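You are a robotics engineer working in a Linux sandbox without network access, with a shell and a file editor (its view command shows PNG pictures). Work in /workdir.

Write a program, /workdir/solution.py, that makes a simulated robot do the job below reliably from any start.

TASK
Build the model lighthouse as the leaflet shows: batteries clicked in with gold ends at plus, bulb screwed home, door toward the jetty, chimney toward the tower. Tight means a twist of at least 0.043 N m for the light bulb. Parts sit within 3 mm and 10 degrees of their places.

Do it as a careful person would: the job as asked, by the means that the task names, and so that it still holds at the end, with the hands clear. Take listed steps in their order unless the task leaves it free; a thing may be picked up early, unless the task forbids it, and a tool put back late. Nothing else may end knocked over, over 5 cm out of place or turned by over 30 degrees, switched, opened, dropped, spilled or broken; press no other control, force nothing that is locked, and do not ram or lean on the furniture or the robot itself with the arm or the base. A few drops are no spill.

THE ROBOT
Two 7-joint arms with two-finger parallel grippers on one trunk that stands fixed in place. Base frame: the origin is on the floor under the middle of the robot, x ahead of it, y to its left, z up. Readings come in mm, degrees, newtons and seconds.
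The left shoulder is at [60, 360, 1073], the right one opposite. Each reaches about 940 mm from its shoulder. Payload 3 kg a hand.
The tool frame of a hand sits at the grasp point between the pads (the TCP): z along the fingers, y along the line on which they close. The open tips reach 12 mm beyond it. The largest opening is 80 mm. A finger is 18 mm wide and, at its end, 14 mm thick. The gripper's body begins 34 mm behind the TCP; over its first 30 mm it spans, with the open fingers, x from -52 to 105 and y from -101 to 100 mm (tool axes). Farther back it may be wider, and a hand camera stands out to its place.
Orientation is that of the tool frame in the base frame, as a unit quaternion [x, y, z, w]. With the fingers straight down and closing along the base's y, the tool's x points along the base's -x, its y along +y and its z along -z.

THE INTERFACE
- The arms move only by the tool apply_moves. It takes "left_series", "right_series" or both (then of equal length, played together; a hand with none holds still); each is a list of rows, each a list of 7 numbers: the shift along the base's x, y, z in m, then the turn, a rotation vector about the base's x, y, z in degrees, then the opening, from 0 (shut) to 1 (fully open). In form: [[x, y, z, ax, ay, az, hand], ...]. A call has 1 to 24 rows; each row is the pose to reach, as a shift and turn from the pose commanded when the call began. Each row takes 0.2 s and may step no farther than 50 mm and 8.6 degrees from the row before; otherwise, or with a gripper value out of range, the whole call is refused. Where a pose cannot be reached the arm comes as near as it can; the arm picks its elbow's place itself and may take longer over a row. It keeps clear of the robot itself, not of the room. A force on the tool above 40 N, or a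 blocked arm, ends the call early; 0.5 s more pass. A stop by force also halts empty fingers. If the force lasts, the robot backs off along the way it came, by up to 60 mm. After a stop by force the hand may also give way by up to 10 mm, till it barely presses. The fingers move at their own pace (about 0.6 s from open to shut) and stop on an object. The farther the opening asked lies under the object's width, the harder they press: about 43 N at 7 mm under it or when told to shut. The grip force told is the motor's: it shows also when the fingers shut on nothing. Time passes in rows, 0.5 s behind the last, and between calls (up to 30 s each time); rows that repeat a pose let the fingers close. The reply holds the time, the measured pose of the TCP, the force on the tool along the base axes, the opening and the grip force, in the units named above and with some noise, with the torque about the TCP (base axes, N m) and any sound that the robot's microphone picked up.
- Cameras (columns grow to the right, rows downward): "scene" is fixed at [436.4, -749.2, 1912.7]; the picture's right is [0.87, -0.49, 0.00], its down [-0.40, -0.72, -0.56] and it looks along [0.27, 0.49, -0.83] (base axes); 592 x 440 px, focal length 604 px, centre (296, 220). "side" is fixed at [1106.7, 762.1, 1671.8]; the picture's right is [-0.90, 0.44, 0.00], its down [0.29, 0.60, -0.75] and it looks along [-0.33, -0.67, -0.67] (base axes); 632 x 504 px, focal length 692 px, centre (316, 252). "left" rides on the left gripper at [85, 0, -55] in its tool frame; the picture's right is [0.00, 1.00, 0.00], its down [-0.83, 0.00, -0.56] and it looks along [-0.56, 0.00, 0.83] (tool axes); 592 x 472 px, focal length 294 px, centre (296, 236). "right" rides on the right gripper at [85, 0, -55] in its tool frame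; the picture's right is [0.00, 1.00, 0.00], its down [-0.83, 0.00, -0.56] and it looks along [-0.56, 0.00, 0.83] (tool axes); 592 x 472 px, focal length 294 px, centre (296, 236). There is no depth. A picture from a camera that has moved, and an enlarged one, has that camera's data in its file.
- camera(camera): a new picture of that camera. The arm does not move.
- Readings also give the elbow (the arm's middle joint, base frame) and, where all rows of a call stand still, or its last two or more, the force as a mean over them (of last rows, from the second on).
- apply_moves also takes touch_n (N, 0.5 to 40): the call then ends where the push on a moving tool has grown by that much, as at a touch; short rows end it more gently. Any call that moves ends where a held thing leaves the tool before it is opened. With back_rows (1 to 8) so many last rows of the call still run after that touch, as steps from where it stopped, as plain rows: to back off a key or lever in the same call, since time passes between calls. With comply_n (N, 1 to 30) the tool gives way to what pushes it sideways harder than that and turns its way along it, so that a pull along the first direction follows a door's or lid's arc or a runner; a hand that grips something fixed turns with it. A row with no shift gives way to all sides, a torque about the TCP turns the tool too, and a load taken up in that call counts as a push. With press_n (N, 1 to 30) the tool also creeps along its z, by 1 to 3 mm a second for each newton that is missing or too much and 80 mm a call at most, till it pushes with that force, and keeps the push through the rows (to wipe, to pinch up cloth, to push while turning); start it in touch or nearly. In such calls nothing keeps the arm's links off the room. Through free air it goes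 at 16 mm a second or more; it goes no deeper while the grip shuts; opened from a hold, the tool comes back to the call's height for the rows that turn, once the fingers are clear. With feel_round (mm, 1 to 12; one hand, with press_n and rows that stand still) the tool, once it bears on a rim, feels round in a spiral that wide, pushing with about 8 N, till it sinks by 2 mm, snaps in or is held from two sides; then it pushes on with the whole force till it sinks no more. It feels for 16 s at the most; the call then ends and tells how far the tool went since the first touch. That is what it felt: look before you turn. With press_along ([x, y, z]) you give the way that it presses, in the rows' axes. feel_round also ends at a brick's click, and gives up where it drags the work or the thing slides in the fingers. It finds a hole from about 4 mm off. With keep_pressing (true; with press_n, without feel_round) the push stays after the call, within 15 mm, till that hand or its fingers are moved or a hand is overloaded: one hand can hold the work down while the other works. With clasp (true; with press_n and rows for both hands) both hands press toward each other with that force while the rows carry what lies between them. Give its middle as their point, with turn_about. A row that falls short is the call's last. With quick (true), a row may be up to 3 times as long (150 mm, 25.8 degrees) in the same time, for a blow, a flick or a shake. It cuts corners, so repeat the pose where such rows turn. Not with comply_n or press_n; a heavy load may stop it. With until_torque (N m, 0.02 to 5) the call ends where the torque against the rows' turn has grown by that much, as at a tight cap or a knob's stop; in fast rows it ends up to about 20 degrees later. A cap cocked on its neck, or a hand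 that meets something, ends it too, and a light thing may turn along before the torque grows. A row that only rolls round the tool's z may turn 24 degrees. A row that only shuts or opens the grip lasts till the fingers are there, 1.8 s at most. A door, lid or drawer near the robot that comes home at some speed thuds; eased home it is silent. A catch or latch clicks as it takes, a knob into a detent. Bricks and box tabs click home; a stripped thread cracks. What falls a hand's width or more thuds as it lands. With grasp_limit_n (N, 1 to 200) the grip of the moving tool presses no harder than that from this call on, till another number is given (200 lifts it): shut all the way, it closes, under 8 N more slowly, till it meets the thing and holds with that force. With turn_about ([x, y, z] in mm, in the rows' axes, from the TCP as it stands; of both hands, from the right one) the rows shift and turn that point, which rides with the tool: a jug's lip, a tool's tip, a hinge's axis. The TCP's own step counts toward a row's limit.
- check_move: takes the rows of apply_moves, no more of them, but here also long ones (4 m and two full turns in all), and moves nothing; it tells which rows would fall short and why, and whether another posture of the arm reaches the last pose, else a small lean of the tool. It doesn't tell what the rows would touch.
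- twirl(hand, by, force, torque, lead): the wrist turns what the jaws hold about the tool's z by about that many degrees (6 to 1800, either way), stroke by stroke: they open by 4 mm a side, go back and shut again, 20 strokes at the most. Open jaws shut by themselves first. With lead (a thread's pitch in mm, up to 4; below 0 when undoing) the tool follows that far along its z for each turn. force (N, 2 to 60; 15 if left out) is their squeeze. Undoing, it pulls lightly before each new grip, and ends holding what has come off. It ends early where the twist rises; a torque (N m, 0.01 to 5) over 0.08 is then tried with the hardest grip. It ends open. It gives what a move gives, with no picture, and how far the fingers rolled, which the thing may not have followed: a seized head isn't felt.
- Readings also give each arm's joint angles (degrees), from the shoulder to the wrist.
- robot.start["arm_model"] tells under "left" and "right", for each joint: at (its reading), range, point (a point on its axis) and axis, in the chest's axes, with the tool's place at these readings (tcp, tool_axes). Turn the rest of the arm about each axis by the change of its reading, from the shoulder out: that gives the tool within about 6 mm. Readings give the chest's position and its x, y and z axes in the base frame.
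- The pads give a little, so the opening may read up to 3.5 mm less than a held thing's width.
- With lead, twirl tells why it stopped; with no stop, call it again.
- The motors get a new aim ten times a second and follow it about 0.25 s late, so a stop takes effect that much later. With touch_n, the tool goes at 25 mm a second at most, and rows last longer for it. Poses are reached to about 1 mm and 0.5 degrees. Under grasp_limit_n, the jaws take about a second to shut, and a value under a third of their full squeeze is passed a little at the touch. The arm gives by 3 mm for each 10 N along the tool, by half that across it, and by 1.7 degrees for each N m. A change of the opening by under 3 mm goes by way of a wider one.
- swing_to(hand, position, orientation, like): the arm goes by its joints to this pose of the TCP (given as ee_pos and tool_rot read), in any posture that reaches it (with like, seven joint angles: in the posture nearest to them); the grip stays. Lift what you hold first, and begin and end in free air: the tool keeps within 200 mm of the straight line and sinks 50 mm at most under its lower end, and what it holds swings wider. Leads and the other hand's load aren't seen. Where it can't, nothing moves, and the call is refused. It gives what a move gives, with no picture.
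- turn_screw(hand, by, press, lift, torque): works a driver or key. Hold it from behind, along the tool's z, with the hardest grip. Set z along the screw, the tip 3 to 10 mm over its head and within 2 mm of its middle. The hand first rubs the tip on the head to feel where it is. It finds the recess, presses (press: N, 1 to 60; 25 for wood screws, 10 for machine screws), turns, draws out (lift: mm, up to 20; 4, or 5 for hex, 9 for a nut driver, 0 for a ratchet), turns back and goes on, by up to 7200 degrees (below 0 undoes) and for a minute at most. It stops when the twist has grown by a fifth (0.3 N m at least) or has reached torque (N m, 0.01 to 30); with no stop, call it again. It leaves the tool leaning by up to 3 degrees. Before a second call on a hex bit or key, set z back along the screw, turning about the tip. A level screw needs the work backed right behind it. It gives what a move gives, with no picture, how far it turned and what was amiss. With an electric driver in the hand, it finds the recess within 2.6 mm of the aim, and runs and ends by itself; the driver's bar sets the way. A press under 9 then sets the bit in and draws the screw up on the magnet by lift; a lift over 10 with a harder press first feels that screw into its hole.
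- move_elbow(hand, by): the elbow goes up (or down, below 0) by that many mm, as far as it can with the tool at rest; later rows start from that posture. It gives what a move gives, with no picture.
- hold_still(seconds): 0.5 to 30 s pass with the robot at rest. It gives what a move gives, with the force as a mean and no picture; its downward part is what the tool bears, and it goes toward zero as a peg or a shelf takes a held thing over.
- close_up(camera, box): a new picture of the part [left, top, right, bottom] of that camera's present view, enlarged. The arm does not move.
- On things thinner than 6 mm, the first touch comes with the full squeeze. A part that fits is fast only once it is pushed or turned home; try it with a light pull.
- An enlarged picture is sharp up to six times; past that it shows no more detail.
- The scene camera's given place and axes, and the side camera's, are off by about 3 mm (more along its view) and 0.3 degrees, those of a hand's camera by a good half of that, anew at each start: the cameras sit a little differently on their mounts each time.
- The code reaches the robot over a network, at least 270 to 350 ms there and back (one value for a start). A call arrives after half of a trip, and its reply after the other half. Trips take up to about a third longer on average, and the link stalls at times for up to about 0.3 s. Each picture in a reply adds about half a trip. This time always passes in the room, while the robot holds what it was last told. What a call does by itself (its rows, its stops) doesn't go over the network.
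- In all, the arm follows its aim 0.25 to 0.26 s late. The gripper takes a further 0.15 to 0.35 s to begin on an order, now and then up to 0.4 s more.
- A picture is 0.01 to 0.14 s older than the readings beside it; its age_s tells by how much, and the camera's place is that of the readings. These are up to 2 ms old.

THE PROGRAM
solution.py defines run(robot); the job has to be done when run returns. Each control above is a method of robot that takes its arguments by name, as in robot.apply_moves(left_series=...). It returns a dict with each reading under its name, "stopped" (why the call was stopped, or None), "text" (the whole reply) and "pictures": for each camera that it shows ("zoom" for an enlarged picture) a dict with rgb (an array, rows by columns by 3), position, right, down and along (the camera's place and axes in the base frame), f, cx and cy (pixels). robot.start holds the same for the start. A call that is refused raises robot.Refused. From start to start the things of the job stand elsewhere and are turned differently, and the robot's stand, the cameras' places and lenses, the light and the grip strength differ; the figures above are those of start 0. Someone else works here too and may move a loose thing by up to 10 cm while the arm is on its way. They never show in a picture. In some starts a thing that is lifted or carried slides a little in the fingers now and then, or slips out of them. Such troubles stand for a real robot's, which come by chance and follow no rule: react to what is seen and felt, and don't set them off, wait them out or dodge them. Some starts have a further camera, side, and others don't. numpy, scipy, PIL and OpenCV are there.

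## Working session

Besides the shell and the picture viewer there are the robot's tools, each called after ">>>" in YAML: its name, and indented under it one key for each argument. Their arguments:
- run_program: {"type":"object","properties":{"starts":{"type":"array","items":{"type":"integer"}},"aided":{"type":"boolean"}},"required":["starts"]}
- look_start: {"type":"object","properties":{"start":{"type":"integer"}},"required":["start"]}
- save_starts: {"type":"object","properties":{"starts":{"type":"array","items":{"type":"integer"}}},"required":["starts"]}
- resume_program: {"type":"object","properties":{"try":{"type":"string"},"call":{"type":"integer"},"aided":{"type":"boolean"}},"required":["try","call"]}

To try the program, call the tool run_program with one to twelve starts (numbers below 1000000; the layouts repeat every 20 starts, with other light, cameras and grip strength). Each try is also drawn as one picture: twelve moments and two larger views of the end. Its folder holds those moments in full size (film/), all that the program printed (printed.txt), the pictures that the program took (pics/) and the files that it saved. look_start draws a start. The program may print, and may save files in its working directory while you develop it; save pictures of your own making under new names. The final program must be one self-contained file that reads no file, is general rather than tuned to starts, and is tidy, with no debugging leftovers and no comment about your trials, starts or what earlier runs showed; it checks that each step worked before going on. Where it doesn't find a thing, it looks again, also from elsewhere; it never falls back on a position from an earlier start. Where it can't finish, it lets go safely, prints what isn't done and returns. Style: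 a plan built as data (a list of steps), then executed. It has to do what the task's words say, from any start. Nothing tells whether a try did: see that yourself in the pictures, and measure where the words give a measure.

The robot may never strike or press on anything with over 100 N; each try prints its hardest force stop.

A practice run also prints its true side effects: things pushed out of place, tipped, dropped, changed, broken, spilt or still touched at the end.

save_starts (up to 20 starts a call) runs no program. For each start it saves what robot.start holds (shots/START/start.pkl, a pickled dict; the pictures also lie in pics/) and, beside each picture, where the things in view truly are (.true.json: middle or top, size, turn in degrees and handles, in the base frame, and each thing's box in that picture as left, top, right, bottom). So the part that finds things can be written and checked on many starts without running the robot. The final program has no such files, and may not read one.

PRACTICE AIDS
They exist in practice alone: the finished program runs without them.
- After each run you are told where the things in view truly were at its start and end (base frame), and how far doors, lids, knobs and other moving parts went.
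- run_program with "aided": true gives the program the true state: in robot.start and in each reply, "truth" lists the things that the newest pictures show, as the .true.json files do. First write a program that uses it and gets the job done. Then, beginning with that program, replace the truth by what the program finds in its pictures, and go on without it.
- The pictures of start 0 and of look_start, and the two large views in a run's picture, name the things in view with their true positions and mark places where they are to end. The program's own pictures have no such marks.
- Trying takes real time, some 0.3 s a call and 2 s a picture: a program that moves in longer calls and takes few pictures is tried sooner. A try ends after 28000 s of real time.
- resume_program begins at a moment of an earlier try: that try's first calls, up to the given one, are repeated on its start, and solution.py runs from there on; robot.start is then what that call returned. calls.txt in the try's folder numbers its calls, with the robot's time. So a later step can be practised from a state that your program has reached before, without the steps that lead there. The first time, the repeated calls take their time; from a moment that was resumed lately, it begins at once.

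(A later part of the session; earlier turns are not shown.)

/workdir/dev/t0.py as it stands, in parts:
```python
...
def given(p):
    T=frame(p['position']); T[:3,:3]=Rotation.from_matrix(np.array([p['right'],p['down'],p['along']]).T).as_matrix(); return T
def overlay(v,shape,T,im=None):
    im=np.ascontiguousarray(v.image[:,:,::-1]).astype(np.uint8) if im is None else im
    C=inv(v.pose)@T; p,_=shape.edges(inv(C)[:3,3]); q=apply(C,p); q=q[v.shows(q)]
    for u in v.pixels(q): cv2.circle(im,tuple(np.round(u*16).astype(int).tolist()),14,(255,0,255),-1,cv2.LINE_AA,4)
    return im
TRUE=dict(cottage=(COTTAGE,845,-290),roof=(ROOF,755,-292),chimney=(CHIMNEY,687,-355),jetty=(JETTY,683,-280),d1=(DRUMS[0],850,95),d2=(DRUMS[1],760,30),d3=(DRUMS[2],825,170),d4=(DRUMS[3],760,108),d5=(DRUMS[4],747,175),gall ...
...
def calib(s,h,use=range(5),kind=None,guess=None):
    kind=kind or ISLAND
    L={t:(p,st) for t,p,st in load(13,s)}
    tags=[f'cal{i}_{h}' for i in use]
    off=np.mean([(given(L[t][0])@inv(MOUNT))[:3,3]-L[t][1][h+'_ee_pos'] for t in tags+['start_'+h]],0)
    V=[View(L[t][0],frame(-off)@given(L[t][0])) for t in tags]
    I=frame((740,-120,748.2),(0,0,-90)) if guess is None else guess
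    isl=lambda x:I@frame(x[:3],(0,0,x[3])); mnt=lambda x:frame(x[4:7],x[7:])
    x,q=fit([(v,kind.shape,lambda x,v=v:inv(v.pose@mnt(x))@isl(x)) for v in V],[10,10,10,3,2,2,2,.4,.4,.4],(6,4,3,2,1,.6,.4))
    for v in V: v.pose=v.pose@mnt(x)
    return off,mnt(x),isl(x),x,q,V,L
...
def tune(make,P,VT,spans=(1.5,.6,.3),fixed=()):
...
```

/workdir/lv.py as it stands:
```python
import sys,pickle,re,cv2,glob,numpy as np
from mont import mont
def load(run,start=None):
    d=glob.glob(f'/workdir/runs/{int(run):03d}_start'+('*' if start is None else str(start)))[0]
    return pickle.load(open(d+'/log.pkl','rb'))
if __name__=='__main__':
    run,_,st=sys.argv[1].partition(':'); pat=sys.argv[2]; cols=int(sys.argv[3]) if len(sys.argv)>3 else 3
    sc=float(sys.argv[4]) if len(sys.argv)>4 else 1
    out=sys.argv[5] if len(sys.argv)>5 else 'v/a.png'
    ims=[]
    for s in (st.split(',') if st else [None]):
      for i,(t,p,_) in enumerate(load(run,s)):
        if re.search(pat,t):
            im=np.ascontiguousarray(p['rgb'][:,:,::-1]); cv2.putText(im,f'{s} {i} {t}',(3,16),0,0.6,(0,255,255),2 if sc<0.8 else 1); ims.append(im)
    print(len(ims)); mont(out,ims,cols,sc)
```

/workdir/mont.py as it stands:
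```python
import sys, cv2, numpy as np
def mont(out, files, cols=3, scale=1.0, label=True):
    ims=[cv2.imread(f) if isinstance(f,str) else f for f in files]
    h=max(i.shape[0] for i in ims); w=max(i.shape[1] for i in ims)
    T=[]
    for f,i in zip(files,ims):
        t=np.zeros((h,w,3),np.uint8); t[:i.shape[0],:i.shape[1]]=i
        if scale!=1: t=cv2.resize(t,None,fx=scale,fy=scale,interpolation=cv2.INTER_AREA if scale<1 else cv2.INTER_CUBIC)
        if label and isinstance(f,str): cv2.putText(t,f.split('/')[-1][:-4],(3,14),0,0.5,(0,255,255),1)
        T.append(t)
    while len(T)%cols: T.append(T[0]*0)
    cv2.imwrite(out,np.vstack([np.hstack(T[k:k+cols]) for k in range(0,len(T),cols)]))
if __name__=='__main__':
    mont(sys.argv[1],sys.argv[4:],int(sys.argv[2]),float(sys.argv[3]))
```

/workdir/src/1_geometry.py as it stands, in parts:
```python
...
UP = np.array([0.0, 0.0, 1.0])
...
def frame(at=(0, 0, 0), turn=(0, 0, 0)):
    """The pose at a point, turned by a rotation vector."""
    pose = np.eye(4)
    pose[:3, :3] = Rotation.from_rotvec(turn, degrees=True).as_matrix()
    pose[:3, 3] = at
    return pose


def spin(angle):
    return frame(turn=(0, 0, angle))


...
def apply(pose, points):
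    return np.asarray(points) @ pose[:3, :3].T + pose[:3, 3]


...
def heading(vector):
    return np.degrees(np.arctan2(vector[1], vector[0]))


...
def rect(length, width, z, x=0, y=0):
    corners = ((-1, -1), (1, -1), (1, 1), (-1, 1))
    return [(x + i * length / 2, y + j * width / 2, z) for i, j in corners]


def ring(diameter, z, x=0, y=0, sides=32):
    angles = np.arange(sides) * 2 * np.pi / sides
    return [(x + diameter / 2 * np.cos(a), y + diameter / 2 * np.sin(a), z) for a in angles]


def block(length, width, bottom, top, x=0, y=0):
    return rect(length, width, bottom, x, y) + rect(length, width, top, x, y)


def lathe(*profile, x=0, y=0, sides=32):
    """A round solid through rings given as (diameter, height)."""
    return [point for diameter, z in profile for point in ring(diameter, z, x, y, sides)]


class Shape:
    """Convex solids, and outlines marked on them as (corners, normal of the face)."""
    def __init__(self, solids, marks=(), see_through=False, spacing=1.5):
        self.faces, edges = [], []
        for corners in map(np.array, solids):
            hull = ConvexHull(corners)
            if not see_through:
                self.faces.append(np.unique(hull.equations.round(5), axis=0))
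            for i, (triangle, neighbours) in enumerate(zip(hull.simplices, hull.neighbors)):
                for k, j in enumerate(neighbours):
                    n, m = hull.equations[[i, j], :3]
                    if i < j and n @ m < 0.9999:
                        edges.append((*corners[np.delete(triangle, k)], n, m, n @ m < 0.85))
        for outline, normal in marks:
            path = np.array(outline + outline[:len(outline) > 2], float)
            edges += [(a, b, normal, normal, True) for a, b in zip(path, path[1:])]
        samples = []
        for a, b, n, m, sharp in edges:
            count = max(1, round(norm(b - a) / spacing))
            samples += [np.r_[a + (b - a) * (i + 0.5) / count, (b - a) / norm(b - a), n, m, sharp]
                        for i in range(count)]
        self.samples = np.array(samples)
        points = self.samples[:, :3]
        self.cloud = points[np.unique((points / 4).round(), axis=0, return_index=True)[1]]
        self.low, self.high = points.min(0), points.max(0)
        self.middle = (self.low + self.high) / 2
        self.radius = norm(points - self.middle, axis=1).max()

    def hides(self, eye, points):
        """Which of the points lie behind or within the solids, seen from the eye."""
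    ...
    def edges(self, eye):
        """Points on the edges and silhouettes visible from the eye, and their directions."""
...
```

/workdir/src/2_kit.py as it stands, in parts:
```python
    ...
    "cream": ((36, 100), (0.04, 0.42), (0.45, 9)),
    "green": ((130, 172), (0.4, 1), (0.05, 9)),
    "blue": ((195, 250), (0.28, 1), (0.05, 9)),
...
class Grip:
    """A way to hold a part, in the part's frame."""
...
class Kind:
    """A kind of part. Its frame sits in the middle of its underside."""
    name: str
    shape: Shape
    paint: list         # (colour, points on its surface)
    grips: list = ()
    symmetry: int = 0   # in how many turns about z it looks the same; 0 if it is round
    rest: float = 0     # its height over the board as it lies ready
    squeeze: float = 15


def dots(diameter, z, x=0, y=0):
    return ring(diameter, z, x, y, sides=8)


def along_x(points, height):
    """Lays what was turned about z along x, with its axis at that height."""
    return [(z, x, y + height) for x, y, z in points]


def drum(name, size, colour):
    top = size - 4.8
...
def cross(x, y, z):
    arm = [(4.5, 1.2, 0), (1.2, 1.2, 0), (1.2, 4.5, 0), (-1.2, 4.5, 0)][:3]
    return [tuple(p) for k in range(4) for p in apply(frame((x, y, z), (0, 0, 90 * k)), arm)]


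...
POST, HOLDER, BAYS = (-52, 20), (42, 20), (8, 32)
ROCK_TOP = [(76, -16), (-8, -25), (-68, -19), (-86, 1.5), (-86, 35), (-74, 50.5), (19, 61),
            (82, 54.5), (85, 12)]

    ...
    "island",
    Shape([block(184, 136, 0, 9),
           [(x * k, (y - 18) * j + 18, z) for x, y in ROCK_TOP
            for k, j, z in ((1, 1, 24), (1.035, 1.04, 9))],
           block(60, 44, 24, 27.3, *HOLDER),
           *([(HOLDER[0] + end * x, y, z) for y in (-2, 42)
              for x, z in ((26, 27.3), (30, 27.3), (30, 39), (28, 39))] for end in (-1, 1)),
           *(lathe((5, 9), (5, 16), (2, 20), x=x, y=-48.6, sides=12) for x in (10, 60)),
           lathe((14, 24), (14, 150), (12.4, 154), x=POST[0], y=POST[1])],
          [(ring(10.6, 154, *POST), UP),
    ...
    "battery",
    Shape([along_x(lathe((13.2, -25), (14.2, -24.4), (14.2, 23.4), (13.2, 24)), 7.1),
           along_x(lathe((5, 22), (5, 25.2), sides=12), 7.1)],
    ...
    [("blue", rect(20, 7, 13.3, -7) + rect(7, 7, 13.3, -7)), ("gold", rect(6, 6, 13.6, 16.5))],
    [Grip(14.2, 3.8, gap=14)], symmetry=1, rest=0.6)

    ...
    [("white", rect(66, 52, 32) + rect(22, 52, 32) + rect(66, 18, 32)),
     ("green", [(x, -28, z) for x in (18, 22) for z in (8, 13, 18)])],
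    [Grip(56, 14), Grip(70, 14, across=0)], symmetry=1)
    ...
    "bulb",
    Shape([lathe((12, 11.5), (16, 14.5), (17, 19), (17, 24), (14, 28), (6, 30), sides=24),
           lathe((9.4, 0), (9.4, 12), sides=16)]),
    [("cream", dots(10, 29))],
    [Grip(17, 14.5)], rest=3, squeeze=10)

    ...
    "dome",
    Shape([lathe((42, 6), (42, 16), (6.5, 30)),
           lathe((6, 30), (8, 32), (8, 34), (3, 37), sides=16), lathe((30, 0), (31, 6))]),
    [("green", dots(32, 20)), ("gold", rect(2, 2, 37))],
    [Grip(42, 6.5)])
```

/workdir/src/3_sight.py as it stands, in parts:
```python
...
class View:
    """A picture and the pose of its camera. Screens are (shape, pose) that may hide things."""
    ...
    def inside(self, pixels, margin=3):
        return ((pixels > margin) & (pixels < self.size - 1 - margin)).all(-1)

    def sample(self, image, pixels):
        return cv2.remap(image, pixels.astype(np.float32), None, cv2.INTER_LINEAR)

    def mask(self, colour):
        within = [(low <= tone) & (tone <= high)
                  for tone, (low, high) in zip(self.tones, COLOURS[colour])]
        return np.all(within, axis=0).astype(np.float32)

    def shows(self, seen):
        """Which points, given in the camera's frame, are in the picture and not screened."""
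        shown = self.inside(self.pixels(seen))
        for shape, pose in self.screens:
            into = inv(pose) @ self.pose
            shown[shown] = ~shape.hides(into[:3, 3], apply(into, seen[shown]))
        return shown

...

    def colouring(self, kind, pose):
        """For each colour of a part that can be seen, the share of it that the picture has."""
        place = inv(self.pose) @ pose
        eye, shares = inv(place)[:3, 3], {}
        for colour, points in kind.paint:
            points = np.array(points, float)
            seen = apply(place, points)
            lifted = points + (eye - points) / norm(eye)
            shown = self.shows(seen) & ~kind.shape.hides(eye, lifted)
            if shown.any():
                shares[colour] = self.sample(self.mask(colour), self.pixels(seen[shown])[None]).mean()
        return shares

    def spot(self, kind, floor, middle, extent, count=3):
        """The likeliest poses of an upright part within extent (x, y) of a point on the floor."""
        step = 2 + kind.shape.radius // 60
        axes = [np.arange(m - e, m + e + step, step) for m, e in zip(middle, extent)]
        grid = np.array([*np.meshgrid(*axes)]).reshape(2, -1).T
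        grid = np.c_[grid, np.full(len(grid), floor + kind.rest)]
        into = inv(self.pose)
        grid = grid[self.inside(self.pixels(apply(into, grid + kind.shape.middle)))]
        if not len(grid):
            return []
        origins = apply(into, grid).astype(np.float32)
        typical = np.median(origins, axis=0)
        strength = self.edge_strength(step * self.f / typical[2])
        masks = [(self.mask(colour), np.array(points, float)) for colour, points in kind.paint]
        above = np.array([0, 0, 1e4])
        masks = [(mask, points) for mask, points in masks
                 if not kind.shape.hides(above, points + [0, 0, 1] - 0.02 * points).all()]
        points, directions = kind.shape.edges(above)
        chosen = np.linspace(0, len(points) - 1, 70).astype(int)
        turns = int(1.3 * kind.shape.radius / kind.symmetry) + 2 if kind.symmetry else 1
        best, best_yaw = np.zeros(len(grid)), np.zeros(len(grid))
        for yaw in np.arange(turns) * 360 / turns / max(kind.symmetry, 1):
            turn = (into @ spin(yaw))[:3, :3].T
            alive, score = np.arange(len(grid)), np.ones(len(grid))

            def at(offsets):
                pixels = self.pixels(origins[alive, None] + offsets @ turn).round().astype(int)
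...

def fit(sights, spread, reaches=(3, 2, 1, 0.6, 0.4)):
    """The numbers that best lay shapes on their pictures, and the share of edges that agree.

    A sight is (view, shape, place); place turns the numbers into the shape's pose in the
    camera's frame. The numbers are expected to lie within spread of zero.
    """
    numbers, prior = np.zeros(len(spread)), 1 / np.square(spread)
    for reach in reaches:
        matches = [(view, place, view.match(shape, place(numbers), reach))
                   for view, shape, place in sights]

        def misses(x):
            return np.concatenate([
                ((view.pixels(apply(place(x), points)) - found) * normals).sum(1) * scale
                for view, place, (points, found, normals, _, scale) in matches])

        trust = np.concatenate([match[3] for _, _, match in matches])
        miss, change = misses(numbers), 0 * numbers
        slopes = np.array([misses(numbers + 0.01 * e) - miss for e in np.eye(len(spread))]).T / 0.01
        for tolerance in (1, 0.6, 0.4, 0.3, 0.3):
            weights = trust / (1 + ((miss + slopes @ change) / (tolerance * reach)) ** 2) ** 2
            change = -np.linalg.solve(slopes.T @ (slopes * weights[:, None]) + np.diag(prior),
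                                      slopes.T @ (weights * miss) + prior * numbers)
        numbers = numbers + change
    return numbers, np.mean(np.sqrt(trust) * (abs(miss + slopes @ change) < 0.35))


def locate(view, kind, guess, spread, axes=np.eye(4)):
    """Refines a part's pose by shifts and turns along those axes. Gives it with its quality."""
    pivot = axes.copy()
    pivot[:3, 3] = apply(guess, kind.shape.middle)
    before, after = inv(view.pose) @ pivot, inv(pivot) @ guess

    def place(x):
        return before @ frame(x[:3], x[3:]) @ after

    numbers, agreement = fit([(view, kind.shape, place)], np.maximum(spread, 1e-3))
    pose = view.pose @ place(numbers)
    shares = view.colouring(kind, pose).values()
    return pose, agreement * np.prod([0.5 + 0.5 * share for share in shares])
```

```bash
cd /workdir; python - <<'E'
s=open('src/2_kit.py').read()
s=s.replace('''ROCK_TOP = [(76, -16), (-8, -25), (-68, -19), (-86, 1.5), (-86, 35), (-74, 50.5), (19, 61),
            (82, 54.5), (85, 12)]''','''ROCK_TOP = [(75.5, -16), (-9.5, -25.6), (-68, -19.9), (-85.5, 1.3), (-87, 33), (-68, 57),
            (16.8, 60.9), (81.4, 53.6), (85.3, 10)]''')
s=s.replace("(y - 18) * j + 18","(y - 19.6) * j + 19.6").replace("(1.035, 1.04, 9)","(1.031, 1.049, 9)")
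s=s.replace("block(184, 136, 0, 9)","block(183.7, 135.9, 0, 9.3)").replace("block(60, 44, 24, 27.3","block(60, 45, 24, 27.3").replace("y=-48.6","y=-49").replace("(14, 150), (12.4, 154)","(14, 151.5), (12, 154)")
s=s.replace(", (-1.2, 4.5, 0)][:3]","]")
open('src/2_kit.py','w').write(s)
E
cat > dev/t5.py <<'E'
exec(open('/workdir/dev/t0.py').read())
import pickle
E={n:[] for n in TRUE}; VV={}; Z=[]
for s in range(12):
  for h in('left','right'):
    off,M,I,x,q,V,L=calib(s,h); Z.append(np.r_[x[:4],q])
    for n,(k,x,y) in TRUE.items():
        t=n+'_'+h
        if t not in L: continue
        v=View(L[t][0],frame(-off)@given(L[t][0])@M); G=frame((x+1.5,y-1.5,I[2,3]+k.rest),(0,0,-87))
        T,q=locate(v,k,G,[5,5,.01,0,0,8*bool(k.symmetry)])
        T2,q2=locate(v,k,G@spin(180),[5,5,.01,0,0,8*bool(k.symmetry)])
        E[n].append([T[0,3]-x,T[1,3]-y,heading(T[:,0])+90,q,q2]); VV[s,n]=v,T
print(np.mean(Z,0),np.std(Z,0))
for n in E:
    if E[n]: e=np.array(E[n]); print('%-8s'%n,e.mean(0),e.std(0),'minq %.2f'%e[:,3].min(), VV[0,n][0].colouring(TRUE[n][0],VV[0,n][1]))
mont('v/a.png',[overlay(VV[3,n][0],TRUE[n][0].shape,VV[3,n][1])[60:420,90:510] for n in('d1','gallery','bat1','cottage','roof','chimney','jetty','lantern','dome','bulb')],5,.9)
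E
time python dev/t5.py
```

```text
[ 0.34  0.01 -0.47 -0.05  0.68] [0.25 0.23 0.35 0.19 0.02]
cottage  [-0.22 -0.4   0.22  0.54  0.79] [0.4  0.45 0.93 0.21 0.16] minq 0.14 {'white': np.float32(1.0), 'green': np.float32(0.0)}
roof     [-0.27 -0.28 -0.05  0.74  0.33] [0.38 0.28 0.17 0.01 0.01] minq 0.73 {'red': np.float32(1.0), 'wood': np.float32(1.0)}
chimney  [-0.22 -0.3   0.06  0.88  0.88] [0.63 0.28 0.25 0.17 0.17] minq 0.33 {'black': np.float32(1.0), 'wood': np.float32(1.0)}
jetty    [-0.3  -0.17 -0.07  0.82  0.82] [0.38 0.24 0.18 0.01 0.01] minq 0.79 {'wood': np.float32(1.0)}
d1       [ 0.02 -0.47  3.    0.99  0.99] [0.39 0.44 0.   0.01 0.01] minq 0.97 {'red': np.float32(1.0)}
d2       [ 0.03 -0.54  3.    0.97  0.97] [0.56 0.38 0.   0.   0.  ] minq 0.97 {'white': np.float32(1.0)}
d3       [ 0.03 -0.43  3.    0.97  0.97] [0.28 0.39 0.   0.02 0.02] minq 0.94 {'red': np.float32(1.0)}
d4       [ 0.03 -0.47  3.    0.98  0.98] [0.37 0.36 0.   0.01 0.01] minq 0.97 {'white': np.float32(1.0)}
d5       [ 0.07 -0.39  3.    0.99  0.99] [0.28 0.33 0.   0.   0.  ] minq 0.98 {'red': np.float32(1.0)}
gallery  [ 0.07 -0.6   3.    0.89  0.89] [0.62 0.48 0.   0.   0.  ] minq 0.88 {'black': np.float32(1.0)}
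lantern  [-0.39 -0.44  3.    0.75  0.75] [0.59 0.52 0.   0.03 0.03] minq 0.68 {}
dome     [ 0.58 -0.36  3.    0.36  0.36] [0.6  0.34 0.   0.02 0.02] minq 0.33 {'green': np.float32(1.0), 'gold': np.float32(0.9921875)}
bat1     [ 0.33 -0.52  0.83  0.7   0.24] [0.42 0.42 1.93 0.16 0.04] minq 0.34 {'blue': np.float32(1.0), 'gold': np.float32(1.0)}
bat2     [ 0.25 -0.74  0.32  0.75  0.25] [0.53 0.42 1.07 0.12 0.06] minq 0.38 {'blue': np.float32(1.0), 'gold': np.float32(1.0)}
bulb     [-0.17 -0.54  3.    0.41  0.41] [0.54 0.4  0.   0.06 0.06] minq 0.27 {'cream': np.float32(1.0)}
real	0m10.911s
user	0m10.036s
sys	0m1.169s
```

View /workdir/v/a.png

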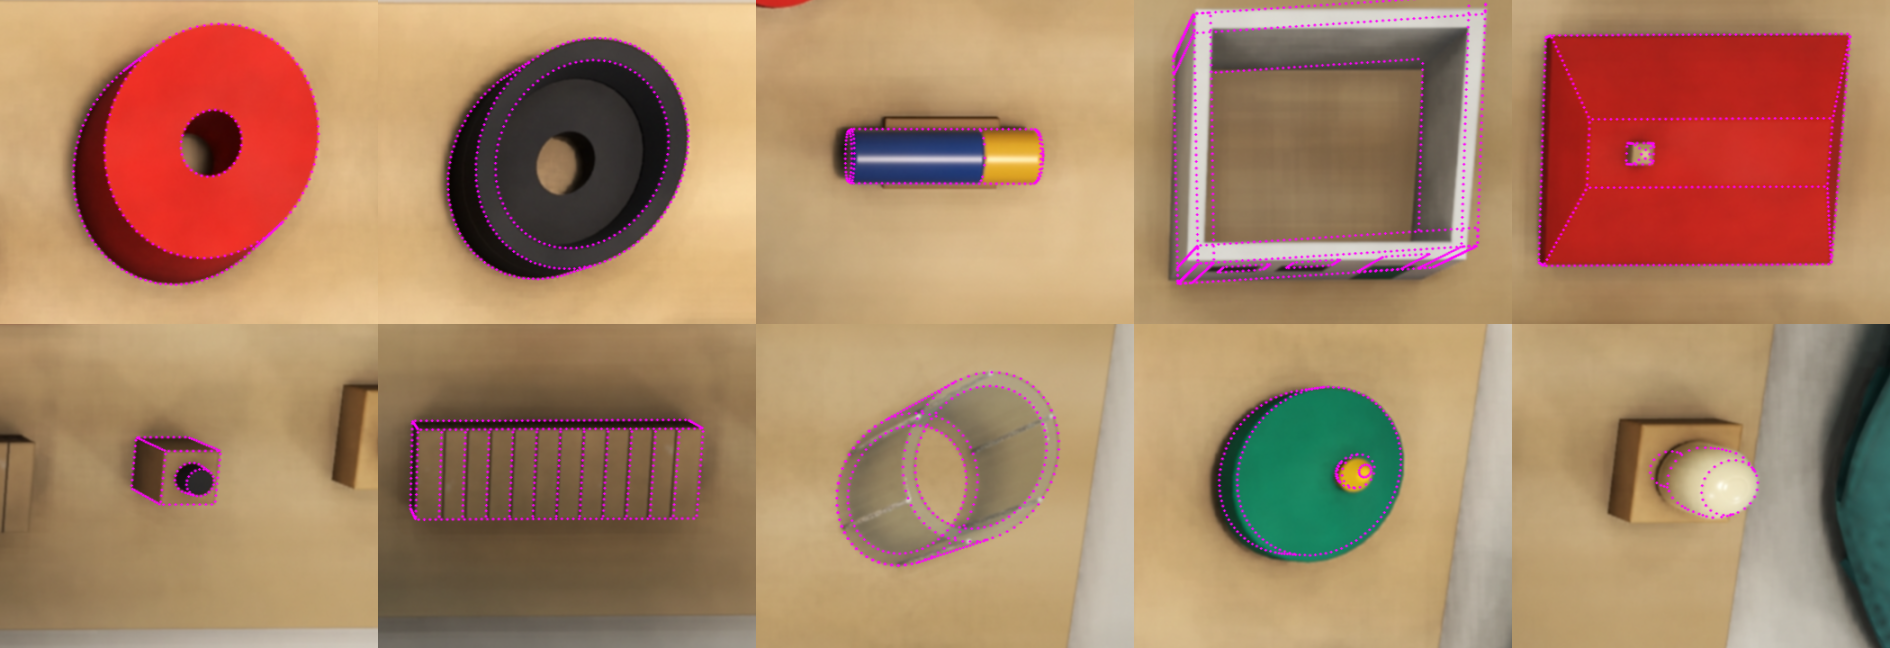

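```bash
cd /workdir; python lv.py 4 '_(dome|bulb|cottage)$' 3 0.8
```

```text
9
```

View /workdir/v/a.png

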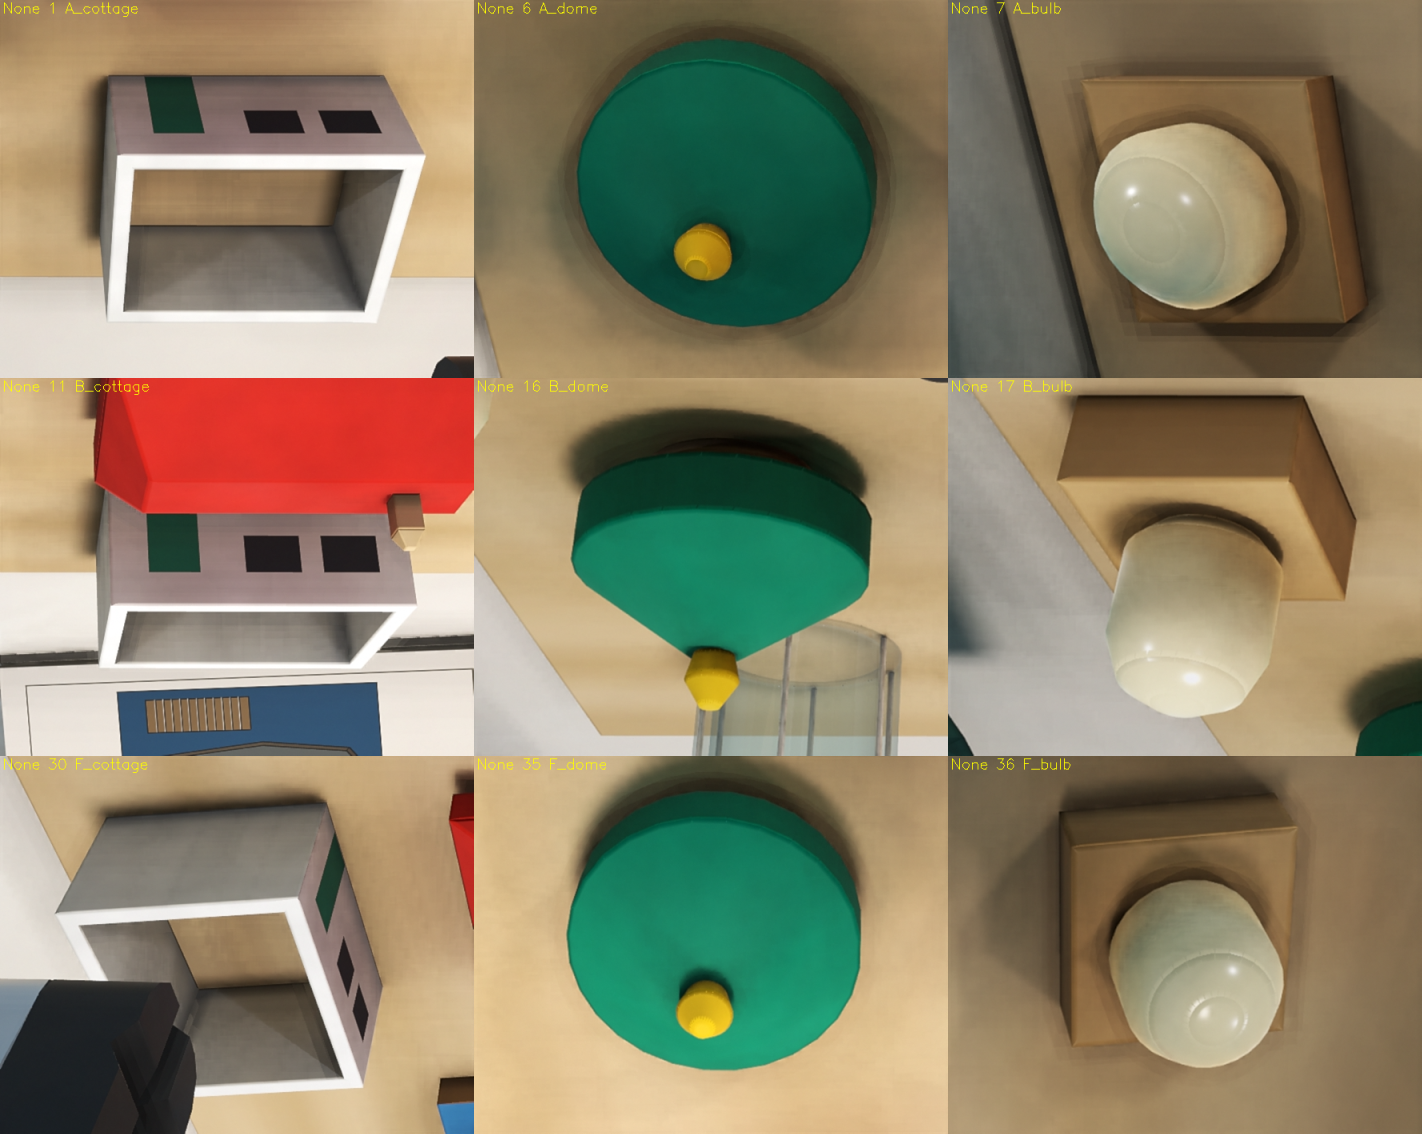

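```bash
cd /workdir; sed -i 's/n @ m < 0.85/n @ m < 0.68/' src/1_geometry.py; cat > dev/t6.py <<'E'
exec(open('/workdir/dev/t0.py').read())
CAL={'right':(frame((-1.4,-1.4,0),(.04,-.01,-.06)),np.array([-.85,-.3,-.3])),'left':(frame((.76,.23,.73),(.21,.05,.02)),np.array([1.36,.34,-.4]))}
def mk(t,p):
    M,o=CAL['left' if t[0] in 'GH' else 'right']; return View(p,frame(o)@given(p)@M)
V4={t:mk(t,p) for t,p,s in load(4)}
S={}
for s in (0,1,4,6):
  for h in('left','right'):
    off,M,I,x,q,V,L=calib(s,h)
    for n in TRUE:
        if n+'_'+h in L: p=L[n+'_'+h][0]; S.setdefault(n,[]).append(View(p,frame(-off)@given(p)@M))
def go(n,make,P,tags,fixed=()):
    k,x,y=TRUE[n]; views=[V4[t] for t in tags]+S[n]; G=frame((x,y,748+k.rest),(0,0,-90))
    for it in range(3):
        kk=Kind('',make(np.array(P,float)),[]); VT=[(v,locate(v,kk,G,[.08,.08,.05,0,0,0])[0]) for v in views]
        P=tune(make,P,VT,(1.2/(1+it),.3),fixed)
    kk=Kind('',make(P),[]); R=[locate(v,kk,G,[3,3,0,0,0,0]) for v in views]
    print(n,P,[((T-G)[:2,3].round(1).tolist(),round(q,2)) for T,q in R])
    return [overlay(v,kk.shape,T) for v,(T,q) in zip(views,R)][:4]
ims=go('dome',lambda P:Shape([lathe((P[0],P[1]),(P[0],P[2]),(P[3],P[4])),lathe((P[5],P[4]),(P[6],P[7]),(P[8],P[9]),sides=16)]),[43,5.5,15,6.5,30,6,8,32.5,3,37],['A_dome','B_dome','F_dome'])
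ims+=go('bulb',lambda P:Shape([lathe((P[0],P[1]),(P[2],P[3]),(P[4],P[5]),(P[6],P[7]),(P[8],P[9]),sides=24)]),[12,10,16.5,13.5,17,24,13.5,28,6,30],['A_bulb','B_bulb','F_bulb'],(0,1))
bat=lambda P:Shape([along_x(lathe((P[0]-1,P[1]),(P[0],P[1]+.6),(P[0],P[2]-.6),(P[0]-1,P[2])),P[5]),along_x(lathe((5,22),(5,P[3]),sides=12),P[5])],[(along_x(ring(P[0],P[4],sides=24)*2,P[5])[k:k+2],along_x(ring(2,0,sides=24),0)[k]) for k in range(24)])
ims+=go('bat1',bat,[14.2,-25,24,25.2,9,7.1],['G_bat','H_bat'])
mont('v/a.png',ims,4,.75)
E
time python dev/t6.py
```

```text
dome [43.66  2.85 16.44  6.08 30.15  6.16  8.14 33.2   3.76 37.  ] [([0.2, 0.0], np.float64(0.81)), ([-0.1, -0.2], np.float64(0.73)), ([0.1, -0.2], np.float64(0.74)), ([-0.0, 0.4], np.float64(0.9)), ([-1.3, -0.7], np.float64(0.88)), ([-0.2, 0.4], np.float64(0.89)), ([-1.0, -0.8], np.float64(0.89))]
bulb [12.   10.   18.15 12.08 17.6  23.55 14.4  27.7   7.5  30.6 ] [([0.3, -0.1], np.float64(1.0)), ([0.1, -0.2], np.float64(0.85)), ([0.1, -0.0], np.float64(1.0)), ([0.1, 0.4], np.float64(0.91)), ([-1.6, -0.4], np.float64(0.95)), ([-0.0, 0.2], np.float64(0.94)), ([-1.2, -0.7], np.float64(0.97))]
bat1 [ 14.27 -24.55  24.08  25.28   9.08   7.4 ] [([0.0, 0.1], np.float64(0.97)), ([0.0, 0.0], np.float64(0.78)), ([0.6, -0.4], np.float64(0.77)), ([0.1, 0.0], np.float64(0.84)), ([0.2, -0.3], np.float64(0.78)), ([-0.3, -0.4], np.float64(0.89))]
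real	0m27.137s
user	0m26.636s
sys	0m0.752s
```

View /workdir/v/a.png

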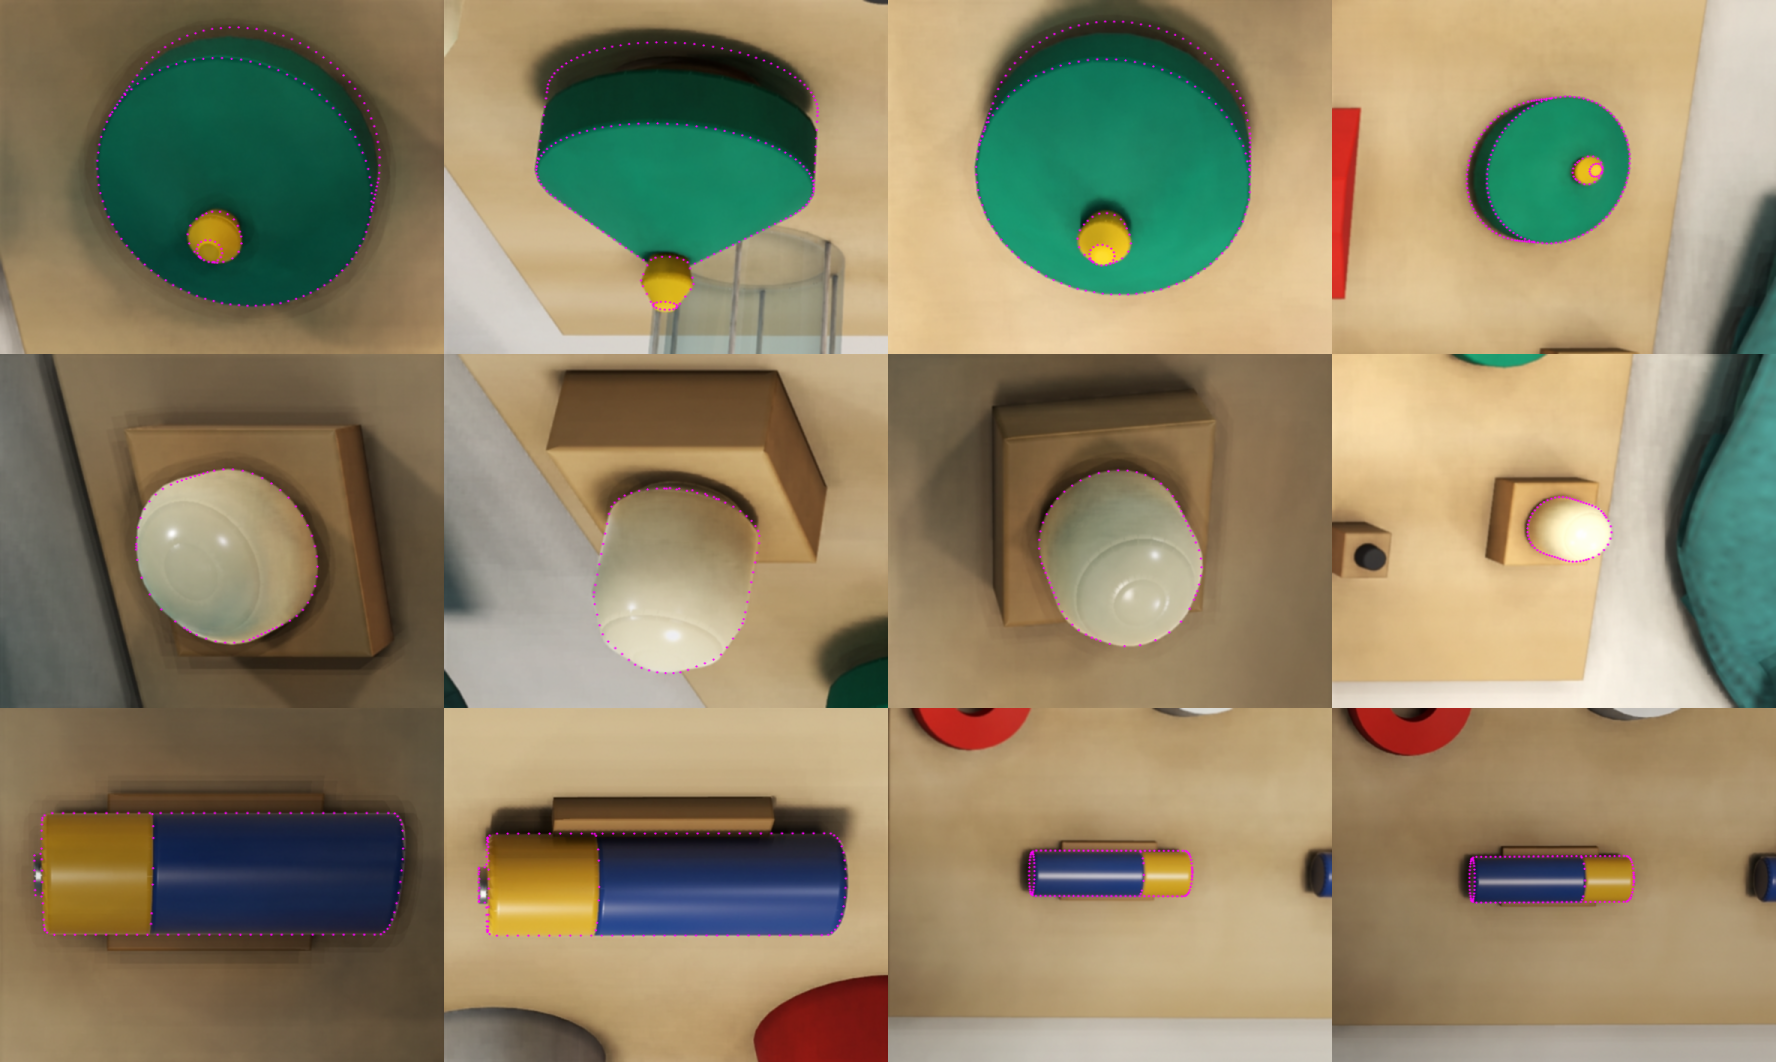

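```bash
cd /workdir; sed -n 20,30p runs/003_start12/printed.txt | cut -c1-200; grep -h -i "heard\|left the tool" runs/00*/printed.txt | cut -c1-260 | head -5; sed -n 99,103p runs/009_start12/printed.txt | cut -c1-150
python - <<'E'
s=open('src/2_kit.py').read()
s=s.replace('''lathe((12, 11.5), (16, 14.5), (17, 19), (17, 24), (14, 28), (6, 30), sides=24)''','''lathe((13, 9.5), (18, 12), (17.7, 23.6), (14.4, 27.7), (7.5, 30.5), sides=24)''')
s=s.replace("lathe((9.4, 0), (9.4, 12), sides=16)","lathe((9.4, 0), (9.4, 10), sides=16)").replace("Grip(17, 14.5)","Grip(18, 14.5)").replace('dots(10, 29)','dots(10, 29.5)')
s=s.replace('''    Shape([lathe((42, 6), (42, 16), (6.5, 30)),
           lathe((6, 30), (8, 32), (8, 34), (3, 37), sides=16), lathe((30, 0), (31, 6))]),
    [("green", dots(32, 20)), ("gold", rect(2, 2, 37))],
    [Grip(42, 6.5)])''','''    Shape([lathe((43.6, 7.7), (43.6, 16.4), (6.1, 30.2)),
           lathe((6.1, 30.2), (8.1, 33.2), (3.8, 37), sides=16), lathe((28, 0), (31, 7.7))]),
    [("green", dots(32, 20.7)), ("gold", rect(2, 2, 37))],
    [Grip(43.6, 6.5)])''')
s=s.replace("lathe((13.2, -25), (14.2, -24.4), (14.2, 23.4), (13.2, 24))","lathe((13.2, -24.6), (14.2, -24), (14.2, 23.5), (13.2, 24.1))").replace("symmetry=1, rest=0.6","symmetry=1, rest=0.4")
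s=s.replace('''("green", [(x, -28, z) for x in (18, 22) for z in (8, 13, 18)])],''','''("green", [(x, -28, z) for x in (18, 22) for z in (9, 12, 15)]),
     ("grey", [(x, 28, z) for x in (-18, -22) for z in (9, 12, 15)])],''')
s=s.replace('''           *(lathe((5, 9)''','''           *(block(8, 3, 27.3, 34.3, HOLDER[0], y + side) for y in BAYS for side in (-8.8, 8.8)),
           *(lathe((5, 9)''')
s=s.replace('"green": ((130, 172), (0.4, 1)','"green": ((110, 172), (0.3, 1)')
open('src/2_kit.py','w').write(s)
s=open('src/3_sight.py').read()
a=s.index("    def colouring"); b=s.index("    def spot")
s=s[:a]+'''    def colouring(self, kind, pose):
        """For each colour of a part that can be seen, the share of it that the picture has."""
        place = inv(self.pose) @ pose
        shares = {}
        for colour, points in kind.colours_from(inv(place)[:3, 3]):
            seen = apply(place, points)
            pixels = self.pixels(seen[self.shows(seen)])
            if len(pixels):
                shares[colour] = self.sample(self.mask(colour), pixels[None]).mean()
        return shares

'''+s[b:]
s=s.replace('''        masks = [(self.mask(colour), np.array(points, float)) for colour, points in kind.paint]
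        above = np.array([0, 0, 1e4])
        masks = [(mask, points) for mask, points in masks
                 if not kind.shape.hides(above, points + [0, 0, 1] - 0.02 * points).all()]
        points, directions = kind.shape.edges(above)
''','''        masks = [(self.mask(colour), points) for colour, points in kind.colours_from(1e4 * UP)]
        points, directions = kind.shape.edges(1e4 * UP)
''')
s=s.replace('''def spot(self, kind, floor, middle, extent, count=3):
        """The likeliest poses of an upright part within extent (x, y) of a point on the floor."""
        step = 2 + kind.shape.radius // 60
        axes = [np.arange(m - e, m + e + step, step) for m, e in zip(middle, extent)]
        grid = np.array([*np.meshgrid(*axes)]).reshape(2, -1).T
        grid = np.c_[grid, np.full(len(grid), floor + kind.rest)]
        into = inv(self.pose)
        grid = grid[self.inside(self.pixels(apply(into, grid + kind.shape.middle)))]
''','''def spot(self, kind, floor, taken, count=3):
        """The likeliest poses of a part that stands on the floor, clear of the things taken."""
        step = 2 + kind.shape.radius // 40
        offsets = np.arange(-400, 400, step)
        grid = np.array([*np.meshgrid(offsets, offsets)]).reshape(2, -1).T + self.pose[:2, 3]
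        grid = np.c_[grid, np.full(len(grid), floor + kind.rest)]
        into = inv(self.pose)
        seen = apply(into, grid + kind.shape.middle)
        grid = grid[self.inside(self.pixels(seen)) & (seen[:, 1] < 0.27 * seen[:, 2])]
        for shape, pose in taken:
            grid = grid[(abs(apply(inv(pose), grid) - shape.middle)[:, :2]
                         > (shape.high - shape.middle)[:2]).any(1)]
''')
s=s.replace("def fit(sights, spread, reaches=(3, 2, 1, 0.6, 0.4)):","def fit(sights, spread, start, reaches=(3, 2, 1, 0.6, 0.4)):").replace("numbers, prior = np.zeros(len(spread)), 1 / np.square(spread)","numbers, prior = start, 1 / np.square(spread)")
a=s.index("def locate")
s=s[:a]+'''def locate(view, kind, guess, spread, axes=np.eye(4)):
    """Refines a part's pose by shifts and turns along those axes. Gives it with its quality."""
    pivot = axes.copy()
    pivot[:3, 3] = apply(guess, kind.shape.middle)
    before, after = inv(view.pose) @ pivot, inv(pivot) @ guess
    spread = np.maximum(spread, 1e-3)

    def place(x):
        return before @ frame(x[:3], x[3:]) @ after

    best, best_quality, chance = np.zeros(6), 0, np.random.default_rng(0)
    for stray in np.linspace(0, 1.2, 24):
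        start = best / 2 + stray * spread * chance.uniform(-1, 1, 6)
        try:
            numbers, agreement = fit([(view, kind.shape, place)], spread, start)
        except Trouble:
            continue
        shares = view.colouring(kind, view.pose @ place(numbers)).values()
        quality = agreement * np.prod([0.4 + 0.6 * share for share in shares])
        if quality > best_quality:
            best, best_quality = numbers, quality
        if best_quality > 1 - stray / 2 - 0.15:
            break
    return view.pose @ place(best), best_quality


'''
open('src/3_sight.py','w').write(s)
s=open('src/2_kit.py').read()
s=s.replace('''    squeeze: float = 15

''','''    squeeze: float = 15

    def colours_from(self, eye):
        """The painted points that are in plain sight from an eye given in the part's frame."""
        eyes = eye + 0.08 * norm(eye) * np.array([(1, 0, 0), (-1, 0, 0), (0, 1, 0), (0, -1, 0)])
        for colour, points in self.paint:
            points = np.array(points, float)
            hidden = np.any([self.shape.hides(e, points + 3 * (e - points) / norm(e))
                             for e in eyes], axis=0)
            if not hidden.all():
                yield colour, points[~hidden]

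''',1)
open('src/2_kit.py','w').write(s)
s=open('dev/t0.py').read()
s=s.replace("[10,10,10,3,2,2,2,.4,.4,.4],(6","[10,10,10,3,2,2,2,.4,.4,.4],np.zeros(10),(6")
open('dev/t0.py','w').write(s)
E
cat > dev/t7.py <<'E'
exec(open('/workdir/dev/t0.py').read())
N=[n for n in TRUE if n not in('island','bat2')]; Q={}
for s in (0,2,3,7,10):
  for h in('left','right'):
    off,M,I,x,q,V,L=calib(s,h)
    for n in N:
        t=n+'_'+h
        if t not in L: continue
        _,x,y=TRUE[n]; v=View(L[t][0],frame(-off)@given(L[t][0])@M)
        for m in N:
            if m!=n and s not in (3,): continue
            k=TRUE[m][0]; G=frame((x+1.5,y-1.5,I[2,3]+k.rest),(0,0,-87))
            T,q=locate(v,k,G,[4,4,0,0,0,6*bool(k.symmetry)]); Q.setdefault((m,n),[]).append(round(q,2))
            if m==n and k.symmetry==1: Q.setdefault((m,'flip'),[]).append(round(locate(v,k,T@spin(180),[1,1,0,0,0,1])[1],2))
for m in N: print(m,np.array(Q[m,m]),np.array(Q.get((m,'flip'),[])),sorted([(float(max(Q[m,n])),n) for n in N if n!=m])[-3:])
E
time python dev/t7.py
```

```text
chest position: [-0.2, -0.0, 1073.1]
chest axes: [[1.0, 0.0, 0.0002], [0.0, 1.0, 0.0], [-0.0002, 0.0, 1.0]]
move right [ 700. -130.  990.] err [ 1.3  0.3 -0.3] [0. 0. 0.] None F [0.2, 0.7, -0.1] w 80.0 q [10.9, 27.8, 10.6, 92.2, -5.7, 60.5, 23.1] []
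move right [ 700. -130.  990.] err [-0.6  0.2  0.1] [-0.16 -0.01 -0.18] None F [0.1, -0.6, 0.8] w 80.0 q [21.3, 27.1, -1.8, 92.8, 0.9, 60.1, 99.4] []
right hand would fall short: row 1 (row 1: the arm is stretched; short by 95.0 mm and 26.0 degrees; no clear posture reaches the last pose from here)
right hand would fall short: row 1 (row 1: the arm is stretched; short by 13.0 mm and 3.0 degrees; no clear posture reaches the last pose from here)
right hand would fall short: row 1 (row 1: joint 7 at its end (1 is at the shoulder); short by 138.0 mm and 50.0 degrees; another posture of the arm reaches the last pose)
mv [ 772. -162.  795.] e [0.  0.1 6.3] F [0.6, 0.0, 1.0] w 0.0 q4 77 heard: snap stopped in row 10 (right hand): TOUCH
mv [690.  130.  784.5] e [-0.8  0.3 -1.2] F [0.3, 0.0, 0.9] w 5.7 q4 62 stopped in row 2 (right hand): the held thing left the tool; the commanded pose is now the measured one
mv [850.   8. 950.] e [-2.8 -0.8 -3.7] F [-0.5, -0.3, -0.7] w 51.9 q4 62
mv [850.   8. 940.] e [-1.4 -0.8 -2.8] F [-1.0, -0.1, -0.5] w 51.9 q4 64
left hand would fall short: row 1 (row 1: joint 2, 7 at its end (1 is at the shoulder); short by 33.0 mm and 4.0 degrees; another posture of the arm r
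--- pick gallery
mv [850.   8. 940.] e [-0.1 -0.5 -2.7] F [0.0, 0.4, -0.2] w 70.2 q4 58
cottage [0.85 0.85 0.85 0.86 0.86] [0.34 0.34 0.33 0.34 0.33] [(0.10000000149011612, 'd2'), (0.10999999940395355, 'roof'), (0.12999999523162842, 'd5')]
roof [0.82 0.81 0.82 0.84 0.81] [0.29 0.29 0.29 0.3  0.29] [(0.09000000357627869, 'chimney'), (0.09000000357627869, 'jetty'), (0.20000000298023224, 'cottage')]
chimney [0.93 0.94 0.93 0.94 0.94] [] [(0.18000000715255737, 'bat1'), (0.20000000298023224, 'd4'), (0.2199999988079071, 'd5')]
jetty [0.82 0.83 0.81 0.82 0.82] [] [(0.20999999344348907, 'chimney'), (0.2800000011920929, 'bulb'), (0.2800000011920929, 'cottage')]
d1 [0.99 0.99 0.98 1.   1.  ] [] [(0.20000000298023224, 'd5'), (0.20000000298023224, 'roof'), (0.25999999046325684, 'd3')]
d2 [0.97 0.97 0.97 0.98 0.97] [] [(0.15000000596046448, 'd3'), (0.15000000596046448, 'gallery'), (0.23999999463558197, 'd4')]
d3 [0.98 0.98 0.99 0.95 0.99] [] [(0.1899999976158142, 'roof'), (0.28999999165534973, 'd5'), (0.3199999928474426, 'd1')]
d4 [0.99 0.98 0.98 0.98 0.97] [] [(0.17000000178813934, 'd5'), (0.18000000715255737, 'lantern'), (0.2800000011920929, 'd2')]
d5 [0.98 0.99 0.99 0.99 0.98] [] [(0.17000000178813934, 'lantern'), (0.28999999165534973, 'd3'), (0.3199999928474426, 'd1')]
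gallery [0.89 0.88 0.88 0.88 0.89] [] [(0.17000000178813934, 'd2'), (0.17000000178813934, 'd3'), (0.20999999344348907, 'dome')]
lantern [0.69 0.73 0.73 0.74 0.7 ] [] [(0.29, 'jetty'), (0.4, 'd4'), (0.51, 'd5')]
dome [0.94 0.92 0.92 0.94 0.93] [] [(0.07000000029802322, 'd3'), (0.07000000029802322, 'd4'), (0.07999999821186066, 'gallery')]
bat1 [0.8  0.78 0.78 0.84 0.83] [0.2  0.19 0.19 0.21 0.2 ] [(0.07000000029802322, 'd3'), (0.07000000029802322, 'd5'), (0.09000000357627869, 'jetty')]
bulb [0.83 0.85 0.86 0.88 0.86] [] [(0.17000000178813934, 'd4'), (0.25999999046325684, 'chimney'), (0.27000001072883606, 'lantern')]
real	0m41.394s
user	0m40.397s
sys	0m0.299s
```

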